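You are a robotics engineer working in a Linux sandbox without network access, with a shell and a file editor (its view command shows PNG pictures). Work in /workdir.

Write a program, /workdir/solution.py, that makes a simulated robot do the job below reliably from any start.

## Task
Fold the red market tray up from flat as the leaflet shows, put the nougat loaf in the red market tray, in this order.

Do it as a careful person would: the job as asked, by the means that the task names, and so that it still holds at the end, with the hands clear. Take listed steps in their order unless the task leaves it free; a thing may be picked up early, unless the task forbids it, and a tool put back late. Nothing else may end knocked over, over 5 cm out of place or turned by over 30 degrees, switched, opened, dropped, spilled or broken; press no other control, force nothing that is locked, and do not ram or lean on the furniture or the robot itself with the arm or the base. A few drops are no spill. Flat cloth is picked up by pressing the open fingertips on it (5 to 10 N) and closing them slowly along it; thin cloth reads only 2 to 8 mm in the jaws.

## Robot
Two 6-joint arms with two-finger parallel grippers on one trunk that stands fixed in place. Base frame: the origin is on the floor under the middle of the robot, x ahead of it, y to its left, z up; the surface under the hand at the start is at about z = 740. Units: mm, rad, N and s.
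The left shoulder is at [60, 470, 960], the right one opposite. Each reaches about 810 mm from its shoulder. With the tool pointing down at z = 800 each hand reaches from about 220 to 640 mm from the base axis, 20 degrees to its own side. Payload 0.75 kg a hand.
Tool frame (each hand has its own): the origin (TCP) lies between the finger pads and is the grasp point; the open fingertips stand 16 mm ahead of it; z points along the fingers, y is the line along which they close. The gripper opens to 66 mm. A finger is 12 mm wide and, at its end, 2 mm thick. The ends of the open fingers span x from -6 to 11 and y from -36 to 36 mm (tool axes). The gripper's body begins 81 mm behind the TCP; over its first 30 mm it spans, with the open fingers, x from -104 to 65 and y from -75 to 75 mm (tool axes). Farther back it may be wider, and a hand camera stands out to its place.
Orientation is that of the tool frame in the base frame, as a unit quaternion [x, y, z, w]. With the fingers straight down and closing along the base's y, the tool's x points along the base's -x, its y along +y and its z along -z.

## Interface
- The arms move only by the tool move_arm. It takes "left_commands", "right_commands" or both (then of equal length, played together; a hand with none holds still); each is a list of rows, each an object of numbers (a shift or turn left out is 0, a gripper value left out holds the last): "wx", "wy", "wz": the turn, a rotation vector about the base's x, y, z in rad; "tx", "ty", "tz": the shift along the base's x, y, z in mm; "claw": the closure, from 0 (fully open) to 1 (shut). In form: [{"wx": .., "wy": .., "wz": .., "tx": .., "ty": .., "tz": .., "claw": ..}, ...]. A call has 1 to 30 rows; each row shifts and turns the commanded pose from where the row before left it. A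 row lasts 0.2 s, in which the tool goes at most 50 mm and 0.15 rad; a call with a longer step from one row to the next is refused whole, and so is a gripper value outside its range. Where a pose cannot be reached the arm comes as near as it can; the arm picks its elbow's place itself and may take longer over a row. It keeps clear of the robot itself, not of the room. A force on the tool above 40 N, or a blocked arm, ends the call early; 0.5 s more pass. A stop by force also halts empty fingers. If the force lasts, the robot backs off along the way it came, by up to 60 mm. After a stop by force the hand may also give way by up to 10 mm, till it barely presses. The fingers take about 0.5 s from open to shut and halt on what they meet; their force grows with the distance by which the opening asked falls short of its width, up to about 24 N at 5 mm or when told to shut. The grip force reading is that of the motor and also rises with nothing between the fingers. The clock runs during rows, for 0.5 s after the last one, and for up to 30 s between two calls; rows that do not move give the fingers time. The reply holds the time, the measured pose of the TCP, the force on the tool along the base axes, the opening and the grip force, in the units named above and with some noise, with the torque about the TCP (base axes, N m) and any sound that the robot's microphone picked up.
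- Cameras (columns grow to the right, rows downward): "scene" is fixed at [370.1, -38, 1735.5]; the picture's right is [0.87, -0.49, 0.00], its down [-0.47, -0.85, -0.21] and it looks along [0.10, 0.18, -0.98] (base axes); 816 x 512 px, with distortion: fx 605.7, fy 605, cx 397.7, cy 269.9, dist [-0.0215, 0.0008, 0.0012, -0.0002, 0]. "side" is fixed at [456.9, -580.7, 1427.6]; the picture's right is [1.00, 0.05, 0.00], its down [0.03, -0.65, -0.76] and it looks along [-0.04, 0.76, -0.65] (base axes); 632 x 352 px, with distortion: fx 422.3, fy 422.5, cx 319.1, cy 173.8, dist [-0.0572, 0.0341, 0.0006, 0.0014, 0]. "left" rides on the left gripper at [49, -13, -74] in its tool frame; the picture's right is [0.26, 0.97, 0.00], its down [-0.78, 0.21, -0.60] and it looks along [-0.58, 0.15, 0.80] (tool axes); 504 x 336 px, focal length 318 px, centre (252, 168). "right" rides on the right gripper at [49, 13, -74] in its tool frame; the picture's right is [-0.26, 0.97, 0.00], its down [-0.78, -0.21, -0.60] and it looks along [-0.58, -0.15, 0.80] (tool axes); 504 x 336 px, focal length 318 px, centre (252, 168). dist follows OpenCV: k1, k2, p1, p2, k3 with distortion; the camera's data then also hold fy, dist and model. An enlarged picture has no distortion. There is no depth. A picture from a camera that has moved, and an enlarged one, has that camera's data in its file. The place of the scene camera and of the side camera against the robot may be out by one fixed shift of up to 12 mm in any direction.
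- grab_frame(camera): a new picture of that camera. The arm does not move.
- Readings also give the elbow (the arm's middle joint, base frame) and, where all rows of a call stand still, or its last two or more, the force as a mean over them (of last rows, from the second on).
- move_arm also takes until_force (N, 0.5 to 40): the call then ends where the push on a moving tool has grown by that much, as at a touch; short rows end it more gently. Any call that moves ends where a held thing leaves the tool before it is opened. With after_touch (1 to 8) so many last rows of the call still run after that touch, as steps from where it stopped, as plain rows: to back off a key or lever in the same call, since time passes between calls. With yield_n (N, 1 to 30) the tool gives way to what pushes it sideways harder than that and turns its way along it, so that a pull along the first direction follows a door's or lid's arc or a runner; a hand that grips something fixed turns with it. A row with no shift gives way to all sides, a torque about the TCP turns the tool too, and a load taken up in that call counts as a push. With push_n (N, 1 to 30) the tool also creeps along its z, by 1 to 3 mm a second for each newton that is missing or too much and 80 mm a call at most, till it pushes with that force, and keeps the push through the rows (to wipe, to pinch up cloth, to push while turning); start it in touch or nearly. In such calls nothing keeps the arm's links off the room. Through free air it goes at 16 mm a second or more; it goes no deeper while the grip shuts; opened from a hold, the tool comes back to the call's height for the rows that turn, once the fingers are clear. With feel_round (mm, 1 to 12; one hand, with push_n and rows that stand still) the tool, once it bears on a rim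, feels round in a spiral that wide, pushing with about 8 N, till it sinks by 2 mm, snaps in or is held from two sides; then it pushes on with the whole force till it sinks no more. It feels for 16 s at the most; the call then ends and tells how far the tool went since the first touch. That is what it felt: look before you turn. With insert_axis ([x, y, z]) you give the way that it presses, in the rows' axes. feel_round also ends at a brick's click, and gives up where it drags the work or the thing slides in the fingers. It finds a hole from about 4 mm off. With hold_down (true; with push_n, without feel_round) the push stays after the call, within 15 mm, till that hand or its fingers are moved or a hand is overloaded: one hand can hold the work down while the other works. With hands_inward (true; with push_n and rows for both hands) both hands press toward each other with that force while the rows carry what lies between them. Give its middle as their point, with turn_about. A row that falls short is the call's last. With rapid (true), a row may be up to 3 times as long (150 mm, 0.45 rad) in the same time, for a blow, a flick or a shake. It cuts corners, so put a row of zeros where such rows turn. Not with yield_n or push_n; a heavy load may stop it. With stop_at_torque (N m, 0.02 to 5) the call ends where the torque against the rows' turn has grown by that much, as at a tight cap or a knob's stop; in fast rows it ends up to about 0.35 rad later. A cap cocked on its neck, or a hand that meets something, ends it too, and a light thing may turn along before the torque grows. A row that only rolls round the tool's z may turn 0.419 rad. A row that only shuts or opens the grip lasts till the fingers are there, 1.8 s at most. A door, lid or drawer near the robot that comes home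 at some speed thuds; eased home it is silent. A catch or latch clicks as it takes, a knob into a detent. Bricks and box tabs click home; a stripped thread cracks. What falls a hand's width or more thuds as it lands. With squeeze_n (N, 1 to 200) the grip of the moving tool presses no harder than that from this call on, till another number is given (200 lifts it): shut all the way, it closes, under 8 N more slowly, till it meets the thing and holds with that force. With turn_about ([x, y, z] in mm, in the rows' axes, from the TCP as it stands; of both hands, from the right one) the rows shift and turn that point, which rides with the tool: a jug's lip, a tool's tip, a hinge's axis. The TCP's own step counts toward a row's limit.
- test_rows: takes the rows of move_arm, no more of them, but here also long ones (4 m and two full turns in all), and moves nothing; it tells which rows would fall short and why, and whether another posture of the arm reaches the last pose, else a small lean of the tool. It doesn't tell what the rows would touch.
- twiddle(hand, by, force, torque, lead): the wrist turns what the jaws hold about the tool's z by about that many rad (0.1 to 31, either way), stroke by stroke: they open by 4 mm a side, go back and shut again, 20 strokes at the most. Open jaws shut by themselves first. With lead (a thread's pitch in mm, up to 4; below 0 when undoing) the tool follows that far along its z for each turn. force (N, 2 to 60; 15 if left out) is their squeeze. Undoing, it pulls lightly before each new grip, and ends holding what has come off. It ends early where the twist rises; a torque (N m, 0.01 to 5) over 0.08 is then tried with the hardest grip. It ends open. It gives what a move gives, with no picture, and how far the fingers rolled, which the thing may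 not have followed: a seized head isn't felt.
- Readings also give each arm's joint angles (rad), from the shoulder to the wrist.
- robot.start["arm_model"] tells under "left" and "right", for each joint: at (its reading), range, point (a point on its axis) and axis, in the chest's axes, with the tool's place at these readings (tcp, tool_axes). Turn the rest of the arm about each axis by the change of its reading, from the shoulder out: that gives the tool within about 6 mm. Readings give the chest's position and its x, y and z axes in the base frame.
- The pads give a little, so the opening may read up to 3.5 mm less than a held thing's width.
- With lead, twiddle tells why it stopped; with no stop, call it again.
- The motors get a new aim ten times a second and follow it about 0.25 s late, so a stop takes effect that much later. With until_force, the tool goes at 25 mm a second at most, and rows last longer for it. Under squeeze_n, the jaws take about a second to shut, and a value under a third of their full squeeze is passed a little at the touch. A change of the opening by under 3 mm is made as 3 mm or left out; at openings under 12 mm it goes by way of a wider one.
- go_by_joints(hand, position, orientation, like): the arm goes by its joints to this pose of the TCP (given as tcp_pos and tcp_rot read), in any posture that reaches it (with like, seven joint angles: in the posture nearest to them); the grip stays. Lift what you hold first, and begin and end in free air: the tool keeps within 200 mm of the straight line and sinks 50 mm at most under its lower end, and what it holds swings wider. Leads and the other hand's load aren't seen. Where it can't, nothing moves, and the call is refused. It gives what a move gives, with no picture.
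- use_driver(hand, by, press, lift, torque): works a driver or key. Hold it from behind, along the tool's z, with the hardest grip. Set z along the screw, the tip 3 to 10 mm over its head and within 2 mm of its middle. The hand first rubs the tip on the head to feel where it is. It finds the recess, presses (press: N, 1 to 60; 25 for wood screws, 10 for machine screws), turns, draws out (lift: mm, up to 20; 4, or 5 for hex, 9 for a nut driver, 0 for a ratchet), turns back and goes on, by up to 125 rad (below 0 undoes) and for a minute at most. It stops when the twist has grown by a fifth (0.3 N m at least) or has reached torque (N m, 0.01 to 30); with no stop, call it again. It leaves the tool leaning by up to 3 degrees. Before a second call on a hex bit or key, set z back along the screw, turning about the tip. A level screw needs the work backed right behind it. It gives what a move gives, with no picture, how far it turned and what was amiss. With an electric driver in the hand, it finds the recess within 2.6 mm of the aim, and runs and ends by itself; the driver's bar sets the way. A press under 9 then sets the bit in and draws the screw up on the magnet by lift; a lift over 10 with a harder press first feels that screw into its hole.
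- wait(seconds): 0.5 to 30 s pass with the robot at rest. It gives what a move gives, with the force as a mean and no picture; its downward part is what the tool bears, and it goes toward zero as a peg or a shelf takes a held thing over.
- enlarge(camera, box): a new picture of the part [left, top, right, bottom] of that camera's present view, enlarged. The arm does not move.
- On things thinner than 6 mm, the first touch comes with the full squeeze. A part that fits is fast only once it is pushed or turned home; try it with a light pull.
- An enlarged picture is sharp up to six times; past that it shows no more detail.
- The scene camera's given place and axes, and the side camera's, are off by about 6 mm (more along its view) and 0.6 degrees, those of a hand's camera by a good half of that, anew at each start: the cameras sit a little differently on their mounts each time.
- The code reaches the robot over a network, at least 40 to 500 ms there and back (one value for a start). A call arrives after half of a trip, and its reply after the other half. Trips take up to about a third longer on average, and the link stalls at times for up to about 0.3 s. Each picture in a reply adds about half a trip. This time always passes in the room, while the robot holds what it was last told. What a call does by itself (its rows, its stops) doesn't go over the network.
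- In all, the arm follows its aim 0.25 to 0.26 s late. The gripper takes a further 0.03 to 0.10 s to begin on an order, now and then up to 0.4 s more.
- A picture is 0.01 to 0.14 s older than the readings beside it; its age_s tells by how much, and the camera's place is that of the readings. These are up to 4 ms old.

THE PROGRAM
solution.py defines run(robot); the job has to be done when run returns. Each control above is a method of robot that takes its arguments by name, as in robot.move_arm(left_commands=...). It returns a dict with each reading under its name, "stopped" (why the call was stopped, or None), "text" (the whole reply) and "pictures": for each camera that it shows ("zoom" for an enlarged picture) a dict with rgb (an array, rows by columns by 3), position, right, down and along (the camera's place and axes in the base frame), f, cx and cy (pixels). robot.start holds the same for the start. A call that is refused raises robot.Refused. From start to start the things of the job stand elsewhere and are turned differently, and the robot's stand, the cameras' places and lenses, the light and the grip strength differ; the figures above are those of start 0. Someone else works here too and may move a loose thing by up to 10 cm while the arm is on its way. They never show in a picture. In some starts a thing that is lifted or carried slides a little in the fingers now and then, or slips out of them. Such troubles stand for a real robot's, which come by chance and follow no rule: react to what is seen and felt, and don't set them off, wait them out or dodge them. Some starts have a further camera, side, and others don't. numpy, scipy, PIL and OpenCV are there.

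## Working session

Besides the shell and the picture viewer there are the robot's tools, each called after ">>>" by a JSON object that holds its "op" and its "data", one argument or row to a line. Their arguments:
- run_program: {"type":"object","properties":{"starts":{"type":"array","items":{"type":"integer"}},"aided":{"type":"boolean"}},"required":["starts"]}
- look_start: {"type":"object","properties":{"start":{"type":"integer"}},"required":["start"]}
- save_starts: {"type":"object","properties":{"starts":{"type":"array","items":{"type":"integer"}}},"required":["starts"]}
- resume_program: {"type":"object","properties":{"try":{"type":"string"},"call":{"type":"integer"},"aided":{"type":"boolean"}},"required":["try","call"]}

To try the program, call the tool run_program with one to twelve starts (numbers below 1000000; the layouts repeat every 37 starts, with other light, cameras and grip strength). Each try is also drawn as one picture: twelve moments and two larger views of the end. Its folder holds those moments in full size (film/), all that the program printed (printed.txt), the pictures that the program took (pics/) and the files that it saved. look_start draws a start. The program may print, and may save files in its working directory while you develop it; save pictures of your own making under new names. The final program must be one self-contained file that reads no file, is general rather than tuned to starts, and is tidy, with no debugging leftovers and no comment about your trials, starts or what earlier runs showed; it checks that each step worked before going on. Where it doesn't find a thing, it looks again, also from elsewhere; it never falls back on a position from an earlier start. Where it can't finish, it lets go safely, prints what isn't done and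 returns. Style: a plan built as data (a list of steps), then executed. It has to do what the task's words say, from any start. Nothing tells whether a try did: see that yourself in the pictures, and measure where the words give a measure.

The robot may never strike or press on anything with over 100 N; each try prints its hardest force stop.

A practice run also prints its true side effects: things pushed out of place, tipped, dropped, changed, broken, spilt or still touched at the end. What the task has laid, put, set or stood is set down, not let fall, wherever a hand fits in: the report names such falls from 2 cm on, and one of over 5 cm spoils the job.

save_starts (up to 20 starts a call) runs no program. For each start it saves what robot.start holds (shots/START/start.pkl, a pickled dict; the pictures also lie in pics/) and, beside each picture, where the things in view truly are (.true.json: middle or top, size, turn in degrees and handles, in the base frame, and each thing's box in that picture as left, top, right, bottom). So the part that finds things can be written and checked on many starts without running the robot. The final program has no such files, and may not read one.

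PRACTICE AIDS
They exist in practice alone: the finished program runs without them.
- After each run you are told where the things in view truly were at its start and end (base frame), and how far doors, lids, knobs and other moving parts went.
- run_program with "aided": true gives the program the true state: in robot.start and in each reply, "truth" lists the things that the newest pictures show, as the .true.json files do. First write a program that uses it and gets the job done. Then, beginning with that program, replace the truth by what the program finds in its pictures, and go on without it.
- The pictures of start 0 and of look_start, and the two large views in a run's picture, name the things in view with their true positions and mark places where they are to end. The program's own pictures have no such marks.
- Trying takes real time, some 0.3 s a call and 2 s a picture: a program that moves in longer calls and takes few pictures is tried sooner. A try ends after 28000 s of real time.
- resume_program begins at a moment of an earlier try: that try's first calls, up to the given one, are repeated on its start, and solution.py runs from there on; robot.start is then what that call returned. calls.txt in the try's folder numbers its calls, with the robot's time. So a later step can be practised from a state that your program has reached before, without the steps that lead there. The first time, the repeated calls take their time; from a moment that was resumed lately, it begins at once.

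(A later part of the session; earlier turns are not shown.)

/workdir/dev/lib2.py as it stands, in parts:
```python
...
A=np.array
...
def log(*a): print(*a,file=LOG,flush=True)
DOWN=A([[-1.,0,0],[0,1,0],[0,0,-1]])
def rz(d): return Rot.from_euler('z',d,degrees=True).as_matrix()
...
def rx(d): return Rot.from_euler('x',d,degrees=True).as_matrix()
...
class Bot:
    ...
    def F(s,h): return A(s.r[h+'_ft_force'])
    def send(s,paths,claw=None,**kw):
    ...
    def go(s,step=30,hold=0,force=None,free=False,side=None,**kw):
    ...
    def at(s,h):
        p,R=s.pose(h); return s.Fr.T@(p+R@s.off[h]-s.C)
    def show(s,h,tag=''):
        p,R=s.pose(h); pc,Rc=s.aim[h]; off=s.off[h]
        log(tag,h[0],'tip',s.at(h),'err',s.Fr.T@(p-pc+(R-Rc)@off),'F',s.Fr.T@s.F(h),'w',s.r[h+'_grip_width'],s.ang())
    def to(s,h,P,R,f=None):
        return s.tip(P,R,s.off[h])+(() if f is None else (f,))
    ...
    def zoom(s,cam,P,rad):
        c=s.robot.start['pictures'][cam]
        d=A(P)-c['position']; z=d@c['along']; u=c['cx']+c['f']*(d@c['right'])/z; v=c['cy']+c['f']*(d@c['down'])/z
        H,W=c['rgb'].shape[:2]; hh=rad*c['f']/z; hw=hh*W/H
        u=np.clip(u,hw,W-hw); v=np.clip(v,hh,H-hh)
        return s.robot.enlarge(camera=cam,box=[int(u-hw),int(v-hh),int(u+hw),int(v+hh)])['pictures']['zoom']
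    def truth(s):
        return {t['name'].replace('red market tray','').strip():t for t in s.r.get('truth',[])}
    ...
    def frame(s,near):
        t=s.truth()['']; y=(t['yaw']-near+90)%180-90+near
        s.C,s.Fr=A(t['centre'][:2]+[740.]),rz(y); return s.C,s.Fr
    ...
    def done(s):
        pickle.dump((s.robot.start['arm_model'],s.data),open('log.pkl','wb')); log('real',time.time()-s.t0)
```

>>> {"op": "run_program", "data": {
  "starts": [28],
  "aided": true
}}

```text
start 28: the program ran to its end; ended at 53 s after 35 calls; force stops 0; side effects: none; picture: runs/014_start28/film.png
truly, at the start (base frame, mm): red market tray middle [445.0, 103.0, 741.0], turned 170.0 degrees; nougat loaf middle [440.0, -219.0, 757.0], turned -110.0 degrees; red market tray inside top [444.0, 99.0, 742.0], turned 170.0 degrees; red market tray right front ear middle [349.0, 195.0, 741.0], turned to 0.0 degrees (shut 90.0, open 0.0); red market tray right outer wall middle [332.0, 123.0, 741.0], turned to 0.0 degrees (shut 90.0, open 0.0); red market tray front wall middle [458.0, 177.0, 741.0], turned to -0.0 degrees (shut 90.0, open 0.0); red market tray right wall top middle [307.0, 127.0, 741.0], turned to -0.0 degrees (shut 90.0, open 0.0); red market tray right inner wall middle [282.0, 132.0, 741.0], turned to -0.0 degrees (shut 90.0, open 0.0); red market tray right back ear middle [323.0, 49.0, 741.0], turned to 0.0 degrees (shut 90.0, open 0.0); red market tray back wall middle [432.0, 28.0, 741.0], turned to -0.0 degrees (shut 90.0, open 0.0); red market tray left front ear middle [567.0, 157.0, 741.0], turned to -0.0 degrees (shut 90.0, open 0.0); red market tray left outer wall middle [557.0, 83.0, 741.0], turned to 0.0 degrees (shut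 90.0, open 0.0); red market tray left wall top middle [583.0, 79.0, 741.0], turned to -0.0 degrees (shut 90.0, open 0.0); red market tray left back ear middle [541.0, 11.0, 741.0], turned to 0.0 degrees (shut 90.0, open 0.0); red market tray left inner wall middle [608.0, 74.0, 741.0], turned to -0.0 degrees (shut 90.0, open 0.0)
truly, at the end (base frame, mm): red market tray middle [443.0, 106.0, 741.0], turned 170.0 degrees; nougat loaf middle [440.0, -219.0, 757.0], turned -110.0 degrees; red market tray inside top [442.0, 102.0, 742.0], turned 170.0 degrees; red market tray back wall middle [430.0, 33.0, 748.0], turned to 16.5 degrees (shut 90.0, open 0.0); red market tray front wall middle [456.0, 181.0, 741.0], turned to 0.0 degrees (shut 90.0, open 0.0); red market tray left back ear middle [539.0, 15.0, 747.0], turned to 0.0 degrees (shut 90.0, open 0.0); red market tray right back ear middle [321.0, 54.0, 747.0], turned to 0.0 degrees (shut 90.0, open 0.0); red market tray left outer wall middle [555.0, 86.0, 741.0], turned to 0.1 degrees (shut 90.0, open 0.0); red market tray right outer wall middle [330.0, 127.0, 741.0], turned to 0.2 degrees (shut 90.0, open 0.0); red market tray left wall top middle [581.0, 81.0, 741.0], turned to -0.0 degrees (shut 90.0, open 0.0); red market tray right wall top middle [305.0, 131.0, 741.0], turned to 0.0 degrees (shut 90.0, open 0.0); red market tray left front ear middle [565.0, 159.0, 741.0], turned to 0.1 degrees (shut 90.0, open 0.0); red market tray right front ear middle [347.0, 199.0, 741.0], turned to 0.0 degrees (shut 90.0, open 0.0); red market tray left inner wall middle [606.0, 77.0, 741.0], turned to -0.0 degrees (shut 90.0, open 0.0); red market tray right inner wall middle [280.0, 136.0, 741.0], turned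 to -0.0 degrees (shut 90.0, open 0.0); leaflet middle [831.0, -14.0, 873.0], turned -91.0 degrees
truly, parts that move: red market tray right front ear turns from 90 (shut) to 0 (open) degrees: 0 at the start, 0 to 0 on the way, 0 at the end; red market tray right outer wall turns from 90 (shut) to 0 (open) degrees: 0 at the start, 0 to 0.2 on the way, 0.2 at the end; red market tray front wall turns from 90 (shut) to 0 (open) degrees: -0 at the start, -0 to -0 on the way, 0 at the end; red market tray right wall top turns from 90 (shut) to 0 (open) degrees: -0 at the start, -0 to -0 on the way, 0 at the end; red market tray right inner wall turns from 90 (shut) to 0 (open) degrees: -0 at the start, -0 to -0 on the way, -0 at the end; red market tray right back ear turns from 90 (shut) to 0 (open) degrees: 0 at the start, 0 to 0 on the way, 0 at the end; red market tray back wall turns from 90 (shut) to 0 (open) degrees: -0 at the start, -0 to 42.7 on the way, 16.5 at the end; red market tray left front ear turns from 90 (shut) to 0 (open) degrees: -0 at the start, -0 to 0.1 on the way, 0.1 at the end
```

```bash
cd /workdir; cat $(ls -d runs/* | tail -1)/log.txt
```

```text
touch 6.0 l tip [ -1.7 -78.1   3.7] err [-1.7  0.9 -2.3] F [-7.4  6.2  0.4] w 66.0  @445,103,741/170/0
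(3, 10, np.float64(-0.8), np.float64(0.54)) l tip [ -2.1 -77.6   0.4] err [-0.5  0.5 -3.3] F [ 8.3 -8.6 11.9] w 65.8  @445,103,741/170/0
sq l tip [ -2.5 -76.    0.4] err [-0.9  2.1 -3.3] F [-1.1  1.  10.4] w 56.9  @445,103,741/170/0
15 l tip [ -0.6 -43.2   1.6] err [2.1 4.3 1.5] F [ 2.7 -1.1 16.3] w 51.2 bw=1 @445,103,741/170/0
off l tip [ -0.2 -42.   18.5] err [ 2.5  0.6 -1.6] F [ 8.1 -4.8 -3.9] w 65.5 bw=1 @445,105,741/170/0
touch -2.0 l tip [  1.  -80.7   1.8] err [ 1.  -1.7  3.8] F [-9.4  8.9  6.8] w 65.3 bw=1 @445,105,741/170/0
(6, 10, np.float64(-0.8), np.float64(0.48)) l tip [  1.2 -80.2   0.2] err [ 0.2  0.5 -1.6] F [ 6.4 -6.7 15.6] w 65.3 bw=1 @445,105,741/170/0
sq l tip [  1.5 -77.2   0.2] err [ 0.6  3.5 -1.6] F [-4.2  2.6 16. ] w 56.7 bw=1 @445,104,741/170/0
15 l tip [  3.1 -47.3   2.2] err [1.4 1.5 2. ] F [ 3.7 -2.5 19.5] w 55.9 bw=19 @445,104,741/170/0
25 l tip [  4.7 -45.5   3. ] err [3.1 3.4 2.9] F [ 4.6 -3.  19.3] w 53.8 bw=31 @445,104,741/170/0
35 l tip [  6.1 -42.8   2.3] err [4.4 6.  2.1] F [ 2.7 -1.6 21.1] w 52.5 bw=43 @445,104,741/170/0
off l tip [ -0.  -43.5  14.5] err [-1.6  0.4 -5.6] F [ 6.9 -4.  -3.7] w 66.0 bw=16 @443,106,741/170/0
off l tip [  1.6 -17.   66.4] err [-0.   1.8 -3.7] F [ 7.2 -3.3 -3.6] w 66.0 bw=16 @443,106,741/170/0
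5s l tip [  0.5 -16.9  66.7] err [-1.2  1.9 -3.4] F [ 5.  -2.9 -3.2] w 66.0 bw=16 @443,106,741/170/0
real 31.033180713653564
```

```bash
cd /workdir && cat dev/kin.py && cat dev/lib2.py && cat dev/e8.py && cat dev/mont.py
```

```text
import numpy as np
from scipy.spatial.transform import Rotation as Rot
A=np.array
class Kin:
    def __init__(s,m,chest=(0,0,960)):
        J=[0,1,3,4,5,6]
        s.at=A(m['at'])[J]; s.pt=A(m['point'])[J]+chest; s.ax=A(m['axis'])[J]; s.ax/=np.linalg.norm(s.ax,axis=1)[:,None]
        s.tcp=A(m['tcp'])+chest; s.R=Rot.from_matrix(A(m['tool_axes']).T).as_matrix(); s.range=A(m['range'])[J]
    def fk(s,q):
        R=np.eye(3); t=np.zeros(3); P=[];X=[]
        for i in range(6):
            p=R@s.pt[i]+t; a=R@s.ax[i]; P.append(p); X.append(a)
            M=Rot.from_rotvec(a*(q[i]-s.at[i])).as_matrix(); R=M@R; t=M@(t-p)+p
        p=R@s.tcp+t
        J=np.vstack([np.cross(X,p-A(P)).T,A(X).T]); s.P=A(P)
        return p,R@s.R,J
    def ik(s,p,R,q):
        q=A(q,float)
        for i in range(30):
            p1,R1,J=s.fk(q); e=np.r_[p-p1,Rot.from_matrix(R@R1.T).as_rotvec()]
            q=q+np.linalg.solve(J,e)
            if np.abs(e).max()<1e-6: break
        return q
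import numpy as np, pickle, time
from scipy.spatial.transform import Rotation as Rot
np.set_printoptions(precision=1, suppress=True, linewidth=200)
A=np.array
LOG=open('log.txt','w')
def log(*a): print(*a,file=LOG,flush=True)
DOWN=A([[-1.,0,0],[0,1,0],[0,0,-1]])
def rz(d): return Rot.from_euler('z',d,degrees=True).as_matrix()
def ry(d): return Rot.from_euler('y',d,degrees=True).as_matrix()
def rx(d): return Rot.from_euler('x',d,degrees=True).as_matrix()
def rv(R): return Rot.from_matrix(R).as_rotvec()
def RV(v): return Rot.from_rotvec(v).as_matrix()
J6=[0,1,3,4,5,6]
BAND=A([1.9,12.4,6.8,3.8,2.9,3.2])/1000
KP=A([43,265,227,10.4,37,10.4])
H2=('left','right')
def sag(K,q):
    p,R,J=K.fk(q); P=K.P; X=J[3:].T; t=np.zeros(6)
    for c,n,m in(((P[2]+P[4])/2,3,1.02),(P[4]+(p-P[4])*0.45,6,0.16)):
        t[:n]+=np.einsum('ij,ij->i',np.cross(c-P[:n],[0,0,-9.81*m]),X[:n])/1000
    return t/KP
class Bot:
    def __init__(s,robot):
        s.robot=robot; s.r=robot.start; s.t0=time.time()
        s.K={h:Kin(robot.start['arm_model'][h]) for h in H2}
        s.cmd={h:(s.pose(h)[0]+[0,0,7],DOWN) for h in H2}
        s.side={h:np.zeros(6) for h in H2}
        s.bias={h:np.zeros(6) for h in H2}
        s.aim={h:s.pose(h) for h in H2}
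        s.data=[]; s.C=A([0,0,740.]); s.Fr=np.eye(3); s.off={h:A([0,0,16.]) for h in H2}
    def pose(s,h): return A(s.r[h+'_tcp_pos'],float),Rot.from_quat(s.r[h+'_tcp_rot']).as_matrix()
    def q(s,h): return A(s.r[h+'_joint angles'])[J6]
    def F(s,h): return A(s.r[h+'_ft_force'])
    def send(s,paths,claw=None,**kw):
        n=max(len(p) for p in paths.values())
        for k in range(0,n,30):
            c={}
            for h,path in paths.items():
                rows=[]
                for i in range(k,min(n,k+30)):
                    p,R=path[min(i,len(path)-1)][:2]; p0,R0=s.cmd[h]; d=p-p0; w=rv(R@R0.T)
                    d*=min(1,49/(np.linalg.norm(d)+1e-9)); w*=min(1,.149/(np.linalg.norm(w)+1e-9))
                    rows.append(dict(tx=d[0],ty=d[1],tz=d[2],wx=w[0],wy=w[1],wz=w[2])); s.cmd[h]=(p0+d,RV(w)@R0)
                    cl=claw.get(h) if isinstance(claw,dict) else claw
                    if cl is not None: rows[-1]['claw']=float(cl if np.isscalar(cl) else cl[min(i,len(cl)-1)])
                c[h+'_commands']=rows
            s.r=s.robot.move_arm(**c,**kw)
            if s.r['stopped']:
                log('STOP',s.r['stopped'])
                if 'measured one' in s.r['stopped']:
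                    for h in paths: s.cmd[h]=s.aim[h]=s.pose(h); s.bias[h]*=0
                break
        s.data.append((dict(s.cmd),{k:v for k,v in s.r.items() if k not in('pictures','truth','text')}))
        return s.r
    def go(s,step=30,hold=0,force=None,free=False,side=None,**kw):
        T={h:kw.pop(h) for h in H2 if h in kw}; paths={}
        for h,ws in T.items():
            ws=ws if isinstance(ws,list) else [ws]
            K=s.K[h]; p0,R0=s.pose(h) if free else s.aim[h]; q=K.ik(p0,R0,s.q(h)); path=[]
            for wp in ws:
                p,R=wp[:2]; f=wp[2] if len(wp)>2 else (force or {}).get(h)
                p=A(p,float); w=rv(R@R0.T); n=max(1,int(np.ceil(max(np.linalg.norm(p-p0)/step,np.linalg.norm(w)/0.11))))
                for i in range(1,n+1):
                    q1=K.ik(p0+(p-p0)*i/n,RV(w*i/n)@R0,q)
                    s.side[h]=np.clip(s.side[h]+(q1-q)/0.001,-1,1); q=q1
                    if side is not None: s.side[h]=np.where(np.isnan(A(side,float)),s.side[h],A(side,float))
                    qc=q+BAND*s.side[h]-sag(K,q)
                    if f is not None:
                        _,Rq,J=K.fk(q); f_=s.Fr@A(f,float); qc=qc+J.T@np.r_[f_,np.cross(Rq@s.off[h],f_)]/1000/KP
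                    pc,Rc,_=K.fk(qc); path.append((pc-s.bias[h][:3],RV(-s.bias[h][3:])@Rc))
                p0,R0=p,R
            s.aim[h]=(p0,R0); paths[h]=path+[path[-1]]*(hold+(1 if free else 0))
        s.send(paths,**kw)
        if free and not s.r['stopped']:
            for h in T:
                p,R=s.pose(h); s.bias[h]+=0.7*np.r_[p-s.aim[h][0],rv(R@s.aim[h][1].T)]
        return s.r
    def at(s,h):
        p,R=s.pose(h); return s.Fr.T@(p+R@s.off[h]-s.C)
    def show(s,h,tag=''):
        p,R=s.pose(h); pc,Rc=s.aim[h]; off=s.off[h]
        log(tag,h[0],'tip',s.at(h),'err',s.Fr.T@(p-pc+(R-Rc)@off),'F',s.Fr.T@s.F(h),'w',s.r[h+'_grip_width'],s.ang())
    def to(s,h,P,R,f=None):
        return s.tip(P,R,s.off[h])+(() if f is None else (f,))
    def touch(s,h,P,R,z0=12,dz=2.0,thr=3):
        s.go(**{h:s.to(h,(*P,z0+8),R)},free=True); s.go(**{h:s.to(h,(*P,z0),R)},free=True); F0=s.F(h)[2]
        for z in np.arange(z0-dz,-25,-dz):
            zp=s.at(h)[2]; s.go(**{h:s.to(h,(*P,z),R)})
            if s.F(h)[2]-F0>thr or (zp-s.at(h)[2]<0.3*dz and s.at(h)[2]-z>2): break
        s.show(h,'touch %.1f'%z); return s.at(h)
    def zoom(s,cam,P,rad):
        c=s.robot.start['pictures'][cam]
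        d=A(P)-c['position']; z=d@c['along']; u=c['cx']+c['f']*(d@c['right'])/z; v=c['cy']+c['f']*(d@c['down'])/z
        H,W=c['rgb'].shape[:2]; hh=rad*c['f']/z; hw=hh*W/H
        u=np.clip(u,hw,W-hw); v=np.clip(v,hh,H-hh)
        return s.robot.enlarge(camera=cam,box=[int(u-hw),int(v-hh),int(u+hw),int(v+hh)])['pictures']['zoom']
    def truth(s):
        return {t['name'].replace('red market tray','').strip():t for t in s.r.get('truth',[])}
    def ang(s):
        T=s.truth(); ab=lambda n:''.join(w[0] for w in n.split())
        if '' not in T: return ''
        snd=[l for l in s.r['text'].split('\n') if 'ound' in l or 'click' in l or 'heard' in l]
        return ' '.join(f"{ab(n)}={t['now']:.0f}" for n,t in sorted(T.items()) if 'now' in t and abs(t['now'])>0.6)+' @%d,%d,%d/%d/%d'%(*T['']['centre'],T['']['yaw'],T['']['tilt'])+(' '+str(snd) if snd else '')
    def frame(s,near):
        t=s.truth()['']; y=(t['yaw']-near+90)%180-90+near
        s.C,s.Fr=A(t['centre'][:2]+[740.]),rz(y); return s.C,s.Fr
    def tip(s,P,R,off=(0,0,16)): return s.C+s.Fr@A(P,float)-s.Fr@R@A(off,float),s.Fr@R
    def done(s):
        pickle.dump((s.robot.start['arm_model'],s.data),open('log.pkl','wb')); log('real',time.time()-s.t0)
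def run(robot):
    b=Bot(robot); h='left'; S=[np.nan,1]+[np.nan]*4
    b.go(right=([330,-300,950],DOWN),free=True)
    for sq,N,step in((3,10,1),(6,10,1),(6,10,0),(10,16,1),(4,16,1)):
        b.frame(0)
        R=rx(3)@DOWN; b.off[h]=A([2,0,16.])
        b.go(left=b.to(h,(0,-79,30),R),claw=0,free=True,squeeze_n=200)
        t=b.touch(h,(0,-79),R,z0=8)
        for a in np.arange(2,-5,-0.7):
            b.go(left=b.to(h,t,rx(a)@DOWN,(0,0,-N)),side=S); M=(b.Fr.T@b.r['left_moment'])[0]
            if M>-0.02*N and a<2: break
        b.show(h,(sq,N,round(a,1),round(M,2))); t=b.at(h)
        b.send({h:[b.cmd[h]]*6},claw=0.22,squeeze_n=sq); b.show(h,'sq'); w=b.r['left_grip_width']
        b.off[h]=A([2,w/2,16.]); t=b.at(h); b.aim[h]=b.to(h,t,rx(a)@DOWN)
        for d in (15,25,35) if step else (1,2,3,4,6,8,10,15,25,35):
            b.go(left=[b.to(h,t,rx(a-x)@DOWN,(0,0,-N)) for x in ((d-10,d-5,d) if step else (d,))],side=S); b.show(h,d)
            if b.truth()['back wall']['now']<d*0.5: break
        top=b.truth()['back wall']['now']
        b.go(left=b.to(h,t,rx(a-d)@DOWN,(0,0,-1)),side=S)
        b.go(left=b.to(h,t+[0,5,20],rx(a-d)@DOWN),claw=0); b.show(h,'off')
        if top>20: break
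    b.go(left=b.to(h,t+[0,30,70],rx(a-d)@DOWN),claw=0); b.show(h,'off')
    b.r=robot.wait(seconds=5); b.show(h,'5s')
    b.done()
import sys,glob,numpy as np,cv2
from PIL import Image
d=sorted(glob.glob('/workdir/runs/*'+(sys.argv[1] if len(sys.argv)>1 and sys.argv[1]!='-' else '')+'*'))[-1]
pat=sys.argv[2] if len(sys.argv)>2 else 'zoom'
cols=int(sys.argv[3]) if len(sys.argv)>3 else 2
w=int(sys.argv[4]) if len(sys.argv)>4 else 600
fs=sorted(f for f in glob.glob(d+'/pics/*.png') if pat in f.split('/')[-1])
if len(sys.argv)>5: fs=eval('fs['+sys.argv[5]+']') if ':' in sys.argv[5] else [fs[int(i)] for i in sys.argv[5].split(',')]
ims=[]
for f in fs:
    im=np.array(Image.open(f).convert('RGB')); im=cv2.resize(im,(w,int(w*0.6)),interpolation=cv2.INTER_AREA)
    im=(255*(im/255)**0.75).astype('uint8')
    cv2.putText(im,f.split('/')[-1][:-4],(3,14),0,0.5,(255,255,0),1); ims.append(im)
while len(ims)%cols: ims.append(np.zeros_like(ims[0]))
Image.fromarray(np.vstack([np.hstack(ims[k:k+cols]) for k in range(0,len(ims),cols)])).save('/workdir/dev/a.png'); print(d,len(fs))
```

View /workdir/start0/pics/000_scene.png

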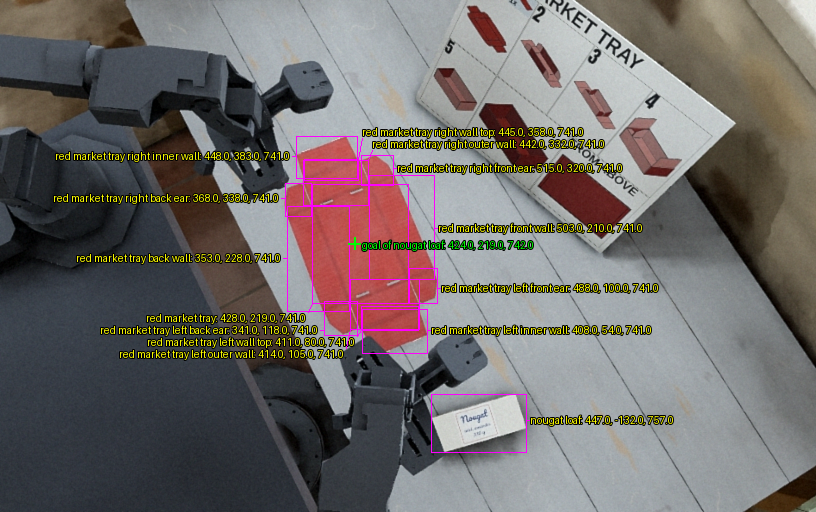

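View /workdir/start0/pics/000_side.png

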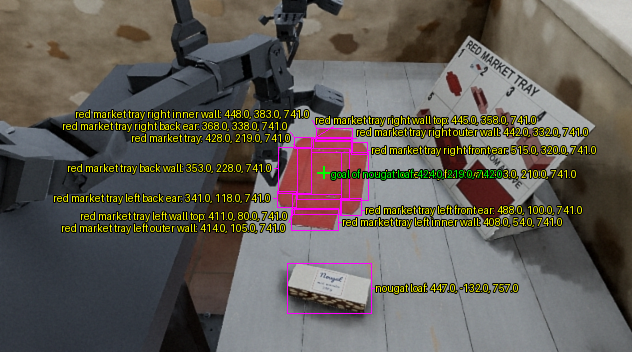

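```bash
cd /workdir && python3 -c "
import json,glob
T=json.load(open('shots/28/pics/000_scene.true.json'))
T=T if isinstance(T,list) else T.get('things',T)
for t in T: print({k:v for k,v in t.items() if k not in('box',)})
"; tail -30 runs/014_start28/log.txt; ls runs/014_start28
```

```text
{'name': 'red market tray', 'centre': [445.0, 103.0, 741.0], 'size': [181.0, 104.0, 2.0], 'yaw': 170.0, 'tilt': 0, 'foot_top_z': [740.0, 742.0]}
{'name': 'nougat loaf', 'centre': [440.0, -219.0, 757.0], 'size': [144.0, 54.0, 34.0], 'yaw': -110.0, 'tilt': 0, 'foot_top_z': [740.0, 774.0]}
{'name': 'red market tray inside', 'top': [444.0, 99.0, 742.0], 'size': [142.0, 78.0], 'yaw': 170.0}
{'name': 'red market tray right front ear', 'centre': [349.0, 195.0, 741.0], 'handles': [[330.0, 194.0, 741.0]], 'moves': 'turns', 'axis': [0.17, 0.98, 0.0], 'pivot': [371.0, 193.0, 741.0], 'now': 0.0, 'shut_open': [90.0, 0.0]}
{'name': 'red market tray right outer wall', 'centre': [332.0, 123.0, 741.0], 'moves': 'turns', 'axis': [0.17, 0.98, 0.0], 'pivot': [355.0, 119.0, 741.0], 'now': 0.0, 'shut_open': [90.0, 0.0]}
{'name': 'red market tray front wall', 'centre': [458.0, 177.0, 741.0], 'moves': 'turns', 'axis': [0.98, -0.17, 0.0], 'pivot': [454.0, 154.0, 741.0], 'now': -0.0, 'shut_open': [90.0, 0.0]}
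{'name': 'red market tray right wall top', 'centre': [307.0, 127.0, 741.0], 'moves': 'turns', 'axis': [0.17, 0.98, 0.0], 'pivot': [309.0, 127.0, 741.0], 'now': -0.0, 'shut_open': [90.0, 0.0]}
{'name': 'red market tray right inner wall', 'centre': [282.0, 132.0, 741.0], 'handles': [[266.0, 134.0, 741.0]], 'moves': 'turns', 'axis': [0.17, 0.98, 0.0], 'pivot': [304.0, 128.0, 741.0], 'now': -0.0, 'shut_open': [90.0, 0.0]}
{'name': 'red market tray right back ear', 'centre': [323.0, 49.0, 741.0], 'handles': [[306.0, 56.0, 741.0]], 'moves': 'turns', 'axis': [0.17, 0.98, 0.0], 'pivot': [345.0, 43.0, 741.0], 'now': 0.0, 'shut_open': [90.0, 0.0]}
{'name': 'red market tray back wall', 'centre': [432.0, 28.0, 741.0], 'moves': 'turns', 'axis': [-0.98, 0.17, 0.0], 'pivot': [436.0, 52.0, 741.0], 'now': -0.0, 'shut_open': [90.0, 0.0]}
{'name': 'red market tray left front ear', 'centre': [567.0, 157.0, 741.0], 'handles': [[583.0, 150.0, 741.0]], 'moves': 'turns', 'axis': [-0.17, -0.98, 0.0], 'pivot': [545.0, 162.0, 741.0], 'now': -0.0, 'shut_open': [90.0, 0.0]}
{'name': 'red market tray left outer wall', 'centre': [557.0, 83.0, 741.0], 'moves': 'turns', 'axis': [-0.17, -0.98, 0.0], 'pivot': [534.0, 87.0, 741.0], 'now': 0.0, 'shut_open': [90.0, 0.0]}
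{'name': 'red market tray left wall top', 'centre': [583.0, 79.0, 741.0], 'moves': 'turns', 'axis': [-0.17, -0.98, 0.0], 'pivot': [580.0, 79.0, 741.0], 'now': -0.0, 'shut_open': [90.0, 0.0]}
{'name': 'red market tray left back ear', 'centre': [541.0, 11.0, 741.0], 'handles': [[559.0, 12.0, 741.0]], 'moves': 'turns', 'axis': [-0.17, -0.98, 0.0], 'pivot': [519.0, 13.0, 741.0], 'now': 0.0, 'shut_open': [90.0, 0.0]}
{'name': 'red market tray left inner wall', 'centre': [608.0, 74.0, 741.0], 'handles': [[623.0, 72.0, 741.0]], 'moves': 'turns', 'axis': [-0.17, -0.98, 0.0], 'pivot': [585.0, 78.0, 741.0], 'now': -0.0, 'shut_open': [90.0, 0.0]}
touch 6.0 l tip [ -1.7 -78.1   3.7] err [-1.7  0.9 -2.3] F [-7.4  6.2  0.4] w 66.0  @445,103,741/170/0
(3, 10, np.float64(-0.8), np.float64(0.54)) l tip [ -2.1 -77.6   0.4] err [-0.5  0.5 -3.3] F [ 8.3 -8.6 11.9] w 65.8  @445,103,741/170/0
sq l tip [ -2.5 -76.    0.4] err [-0.9  2.1 -3.3] F [-1.1  1.  10.4] w 56.9  @445,103,741/170/0
15 l tip [ -0.6 -43.2   1.6] err [2.1 4.3 1.5] F [ 2.7 -1.1 16.3] w 51.2 bw=1 @445,103,741/170/0
off l tip [ -0.2 -42.   18.5] err [ 2.5  0.6 -1.6] F [ 8.1 -4.8 -3.9] w 65.5 bw=1 @445,105,741/170/0
touch -2.0 l tip [  1.  -80.7   1.8] err [ 1.  -1.7  3.8] F [-9.4  8.9  6.8] w 65.3 bw=1 @445,105,741/170/0
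(6, 10, np.float64(-0.8), np.float64(0.48)) l tip [  1.2 -80.2   0.2] err [ 0.2  0.5 -1.6] F [ 6.4 -6.7 15.6] w 65.3 bw=1 @445,105,741/170/0
sq l tip [  1.5 -77.2   0.2] err [ 0.6  3.5 -1.6] F [-4.2  2.6 16. ] w 56.7 bw=1 @445,104,741/170/0
15 l tip [  3.1 -47.3   2.2] err [1.4 1.5 2. ] F [ 3.7 -2.5 19.5] w 55.9 bw=19 @445,104,741/170/0
25 l tip [  4.7 -45.5   3. ] err [3.1 3.4 2.9] F [ 4.6 -3.  19.3] w 53.8 bw=31 @445,104,741/170/0
35 l tip [  6.1 -42.8   2.3] err [4.4 6.  2.1] F [ 2.7 -1.6 21.1] w 52.5 bw=43 @445,104,741/170/0
off l tip [ -0.  -43.5  14.5] err [-1.6  0.4 -5.6] F [ 6.9 -4.  -3.7] w 66.0 bw=16 @443,106,741/170/0
off l tip [  1.6 -17.   66.4] err [-0.   1.8 -3.7] F [ 7.2 -3.3 -3.6] w 66.0 bw=16 @443,106,741/170/0
5s l tip [  0.5 -16.9  66.7] err [-1.2  1.9 -3.4] F [ 5.  -2.9 -3.2] w 66.0 bw=16 @443,106,741/170/0
real 31.033180713653564
calls.txt
film
film.png
log.pkl
log.txt
pics
printed.txt
solution.py
```

```bash
cd /workdir && cat > dev/top.py <<'E'
import pickle,numpy as np,cv2,sys
from PIL import Image
ims=[]
for k in range(37):
    s=pickle.load(open(f'shots/{k}/start.pkl','rb')); c=s['pictures']['scene']
    X,Y=np.meshgrid(np.arange(900,50,-4.),np.arange(600,-500,-4.),indexing='ij')
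    P=np.stack([X,Y,X*0+740],-1)-c['position']; z=P@c['along']
    u=c['cx']+c['f']*(P@c['right'])/z; v=c['cy']+c['f']*(P@c['down'])/z
    im=cv2.remap(np.ascontiguousarray(c['rgb']),u.astype('f4'),v.astype('f4'),cv2.INTER_LINEAR)
    px=lambda x,y:(int((600-y)/4),int((900-x)/4))
    cv2.rectangle(im,px(479,248),px(281,-128),(0,255,0),1); cv2.putText(im,str(k),(2,14),0,.5,(255,255,0),2)
    ims.append(cv2.resize(im,None,fx=.75,fy=.75,interpolation=cv2.INTER_AREA))
while len(ims)%7: ims.append(ims[0]*0)
Image.fromarray(np.vstack([np.hstack(ims[k:k+7]) for k in range(0,len(ims),7)])).save('dev/a.png')
E
python3 dev/top.py
```

```text
(no output)
```

View /workdir/dev/a.png

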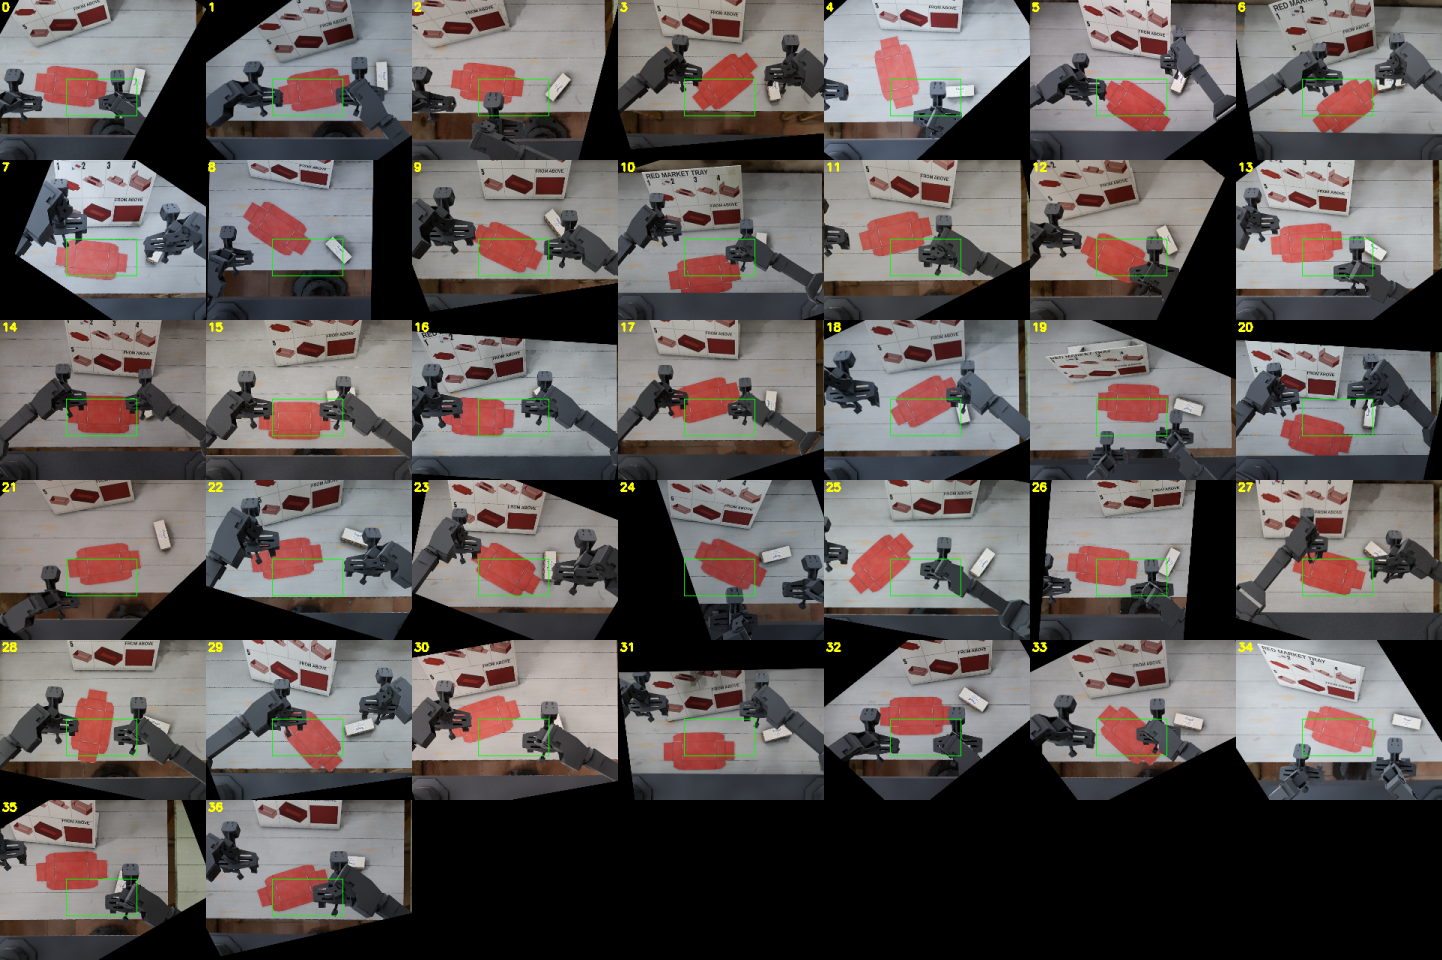

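```bash
cd /workdir && cat > dev/e9.py <<'E'
S=[np.nan,1]+[np.nan]*4
def local(b,C,yaw,ang,dist,s=0):
    """frame with y pointing inward across a hinge that lies dist from the centre in direction ang"""
    b.Fr=rz(yaw+ang+90); b.C=C+b.Fr@A([s,-dist,0])
def press(b,h,P,R,N=12):
    b.go(**{h:b.to(h,(*P,25),R)},free=True); b.go(**{h:b.to(h,(*P,10),R)},free=True); F0=b.F(h)[2]
    for z in (0,-4,-8,-12):
        b.go(**{h:b.to(h,(*P,z),R,(0,0,-N*.7))},step=4,side=S)
        if b.F(h)[2]-F0>5: break
    b.show(h,'press %d F0 %.1f'%(z,F0)); return b.at(h)
def wall(b,h,flip,name):
    D=rz(180*flip)@DOWN; sg=-1 if flip else 1; N=12
    b.off[h]=A([2,0,16.])
    b.go(**{h:b.to(h,(0,-23,70),rx(3)@D)},claw=0,free=True,squeeze_n=200)
    t=press(b,h,(0,-23),rx(3)@D)
    for a in np.arange(2,-6,-0.7):
        b.go(**{h:b.to(h,t,rx(a)@D,(0,0,-N))},side=S); M=(b.Fr.T@b.r[h+'_moment'])[0]
        log('  a %.1f M %.2f F %s'%(a,M,b.Fr.T@b.F(h)))
        if M>-0.02*N and a<2: break
    t=b.at(h); z=t[2]
    for cyc,(top,cl) in enumerate(((35,.25),(35,.35),(30,.7),(20,1))):
        b.send({h:[b.cmd[h]]*6},claw=cl,squeeze_n=6); b.show(h,'sq'); w=b.r[h+'_grip_width']
        b.off[h]=A([2,sg*w/2,16.]); t=b.at(h); t[2]=z; b.aim[h]=b.to(h,t,rx(a)@D)
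        b.go(**{h:[b.to(h,t,rx(a-x)@D,(0,0,-N)) for x in np.arange(5,top+1,5)]},side=S); b.show(h,top)
        if w<20: break
        b.go(**{h:[b.to(h,t,rx(a-x)@D,(0,0,-N*.7)) for x in np.arange(top-5,4,-5)]},side=S); b.show(h,'back')
        b.send({h:[b.cmd[h]]*3},claw=max(0,1-(w+6)/66)); b.show(h,'open')
        if b.truth()[name]['now']<5: return
    b.zoom('side',b.C,130)
    for top in (30,40):
        b.go(**{h:b.to(h,t,rx(a-top)@D,(0,0,-3))},side=S); b.show(h,top)
    b.zoom('side',b.C,130)
    b.go(**{h:b.to(h,t+[0,0,3],rx(a-10)@D)}); b.show(h,'back')
    b.send({h:[b.cmd[h]]*3},claw=.6); b.show(h,'open')
    b.go(**{h:b.to(h,t+[0,0,80],D)}); b.show(h,'up')
def run(robot):
    b=Bot(robot)
    b.go(right=([330,-300,950],DOWN),free=True)
    for ang,flip,name in((-90,1,'front wall'),(90,0,'back wall')):
        C,Fr=b.frame(90); yaw=np.degrees(np.arctan2(Fr[1,0],Fr[0,0]))
        T=b.truth(); name=max(('front wall','back wall'),key=lambda n:(A(T[n]['pivot'])-C)@rz(yaw+ang)[:,0])
        local(b,C,yaw,ang,52,40 if flip else -40); log(name,b.C)
        wall(b,'left',flip,name)
    b.r=robot.wait(seconds=10); b.show('left','10s'); b.zoom('side',b.C,130)
    b.done()
E
python3 - <<'E'
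import numpy as np
exec(open('/workdir/dev/kin.py').read()); import os; os.chdir('/tmp'); exec(open('/workdir/dev/lib2.py').read())
for ang,flip in((-90,1),(90,0)):
    Fr=rz(90+ang+90); print(ang,Fr[:,0],Fr[:,1],(Fr@rz(180*flip)@DOWN)[:,0])
E
cat dev/kin.py dev/lib2.py dev/e9.py > solution.py
```

```text
-90 [0. 1. 0.] [-1.  0.  0.] [0. 1. 0.]
90 [-0. -1.  0.] [ 1. -0.  0.] [0. 1. 0.]
```

>>> {"op": "run_program", "data": {
  "starts": [1],
  "aided": true
}}

```text
start 1: the program ran to its end; ended at 58 s after 29 calls; force stops 0; side effects: market tray is still touched; picture: runs/015_start1/film.png
truly, at the start (base frame, mm): red market tray middle [423.0, 8.0, 741.0], turned 100.0 degrees; nougat loaf middle [489.0, -341.0, 757.0], turned -178.0 degrees; red market tray inside top [419.0, 7.0, 742.0], turned 100.0 degrees; red market tray right back ear middle [331.0, 104.0, 741.0], turned to 0.0 degrees (shut 90.0, open 0.0); red market tray right outer wall middle [403.0, 121.0, 741.0], turned to 0.0 degrees (shut 90.0, open 0.0); red market tray right wall top middle [398.0, 146.0, 741.0], turned to -0.0 degrees (shut 90.0, open 0.0); red market tray right inner wall middle [394.0, 171.0, 741.0], turned to -0.0 degrees (shut 90.0, open 0.0); red market tray back wall middle [348.0, -5.0, 741.0], turned to -0.0 degrees (shut 90.0, open 0.0); red market tray right front ear middle [476.0, 130.0, 741.0], turned to 0.0 degrees (shut 90.0, open 0.0); red market tray front wall middle [497.0, 21.0, 741.0], turned to -0.0 degrees (shut 90.0, open 0.0); red market tray left back ear middle [370.0, -114.0, 741.0], turned to 0.0 degrees (shut 90.0, open 0.0); red market tray left inner wall middle [452.0, -155.0, 741.0], turned to -0.0 degrees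 (shut 90.0, open 0.0); red market tray left wall top middle [448.0, -130.0, 741.0], turned to -0.0 degrees (shut 90.0, open 0.0); red market tray left outer wall middle [443.0, -105.0, 741.0], turned to 0.0 degrees (shut 90.0, open 0.0); red market tray left front ear middle [515.0, -88.0, 741.0], turned to -0.0 degrees (shut 90.0, open 0.0); leaflet middle [714.0, 13.0, 873.0], turned -74.0 degrees
truly, at the end (base frame, mm): red market tray middle [411.0, 16.0, 741.0], turned 102.0 degrees; nougat loaf middle [489.0, -341.0, 757.0], turned -178.0 degrees; red market tray inside top [407.0, 15.0, 742.0], turned 102.0 degrees; red market tray back wall middle [337.0, -1.0, 741.0], turned to 0.2 degrees (shut 90.0, open 0.0); red market tray right back ear middle [315.0, 108.0, 741.0], turned to 0.3 degrees (shut 90.0, open 0.0); red market tray right outer wall middle [386.0, 128.0, 741.0], turned to 0.2 degrees (shut 90.0, open 0.0); red market tray right wall top middle [380.0, 153.0, 741.0], turned to -0.0 degrees (shut 90.0, open 0.0); red market tray right inner wall middle [375.0, 178.0, 741.0], turned to -0.0 degrees (shut 90.0, open 0.0); red market tray front wall middle [485.0, 32.0, 741.0], turned to 0.4 degrees (shut 90.0, open 0.0); red market tray right front ear middle [459.0, 140.0, 741.0], turned to 0.1 degrees (shut 90.0, open 0.0); red market tray left back ear middle [363.0, -108.0, 741.0], turned to 0.6 degrees (shut 90.0, open 0.0); red market tray left outer wall middle [435.0, -96.0, 741.0], turned to 0.3 degrees (shut 90.0, open 0.0); red market tray left wall top middle [441.0, -121.0, 741.0], turned to -0.1 degrees (shut 90.0, open 0.0); red market tray left front ear middle [507.0, -76.0, 741.0], turned to 0.4 degrees (shut 90.0, open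 0.0); red market tray left inner wall middle [447.0, -146.0, 741.0], turned to -0.1 degrees (shut 90.0, open 0.0); leaflet middle [714.0, 13.0, 873.0], turned -74.0 degrees
truly, parts that move: red market tray right back ear turns from 90 (shut) to 0 (open) degrees: 0 at the start, 0 to 0.3 on the way, 0.3 at the end; red market tray right outer wall turns from 90 (shut) to 0 (open) degrees: 0 at the start, 0 to 0.5 on the way, 0.2 at the end; red market tray right wall top turns from 90 (shut) to 0 (open) degrees: -0 at the start, -0 to -0 on the way, -0 at the end; red market tray right inner wall turns from 90 (shut) to 0 (open) degrees: -0 at the start, -0 to -0 on the way, -0 at the end; red market tray back wall turns from 90 (shut) to 0 (open) degrees: -0 at the start, -0 to 0.2 on the way, 0.2 at the end; red market tray right front ear turns from 90 (shut) to 0 (open) degrees: 0 at the start, 0 to 0.1 on the way, 0.1 at the end; red market tray front wall turns from 90 (shut) to 0 (open) degrees: -0 at the start, -0 to 0.4 on the way, 0.4 at the end; red market tray left back ear turns from 90 (shut) to 0 (open) degrees: 0 at the start, 0 to 0.8 on the way, 0.6 at the end
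```

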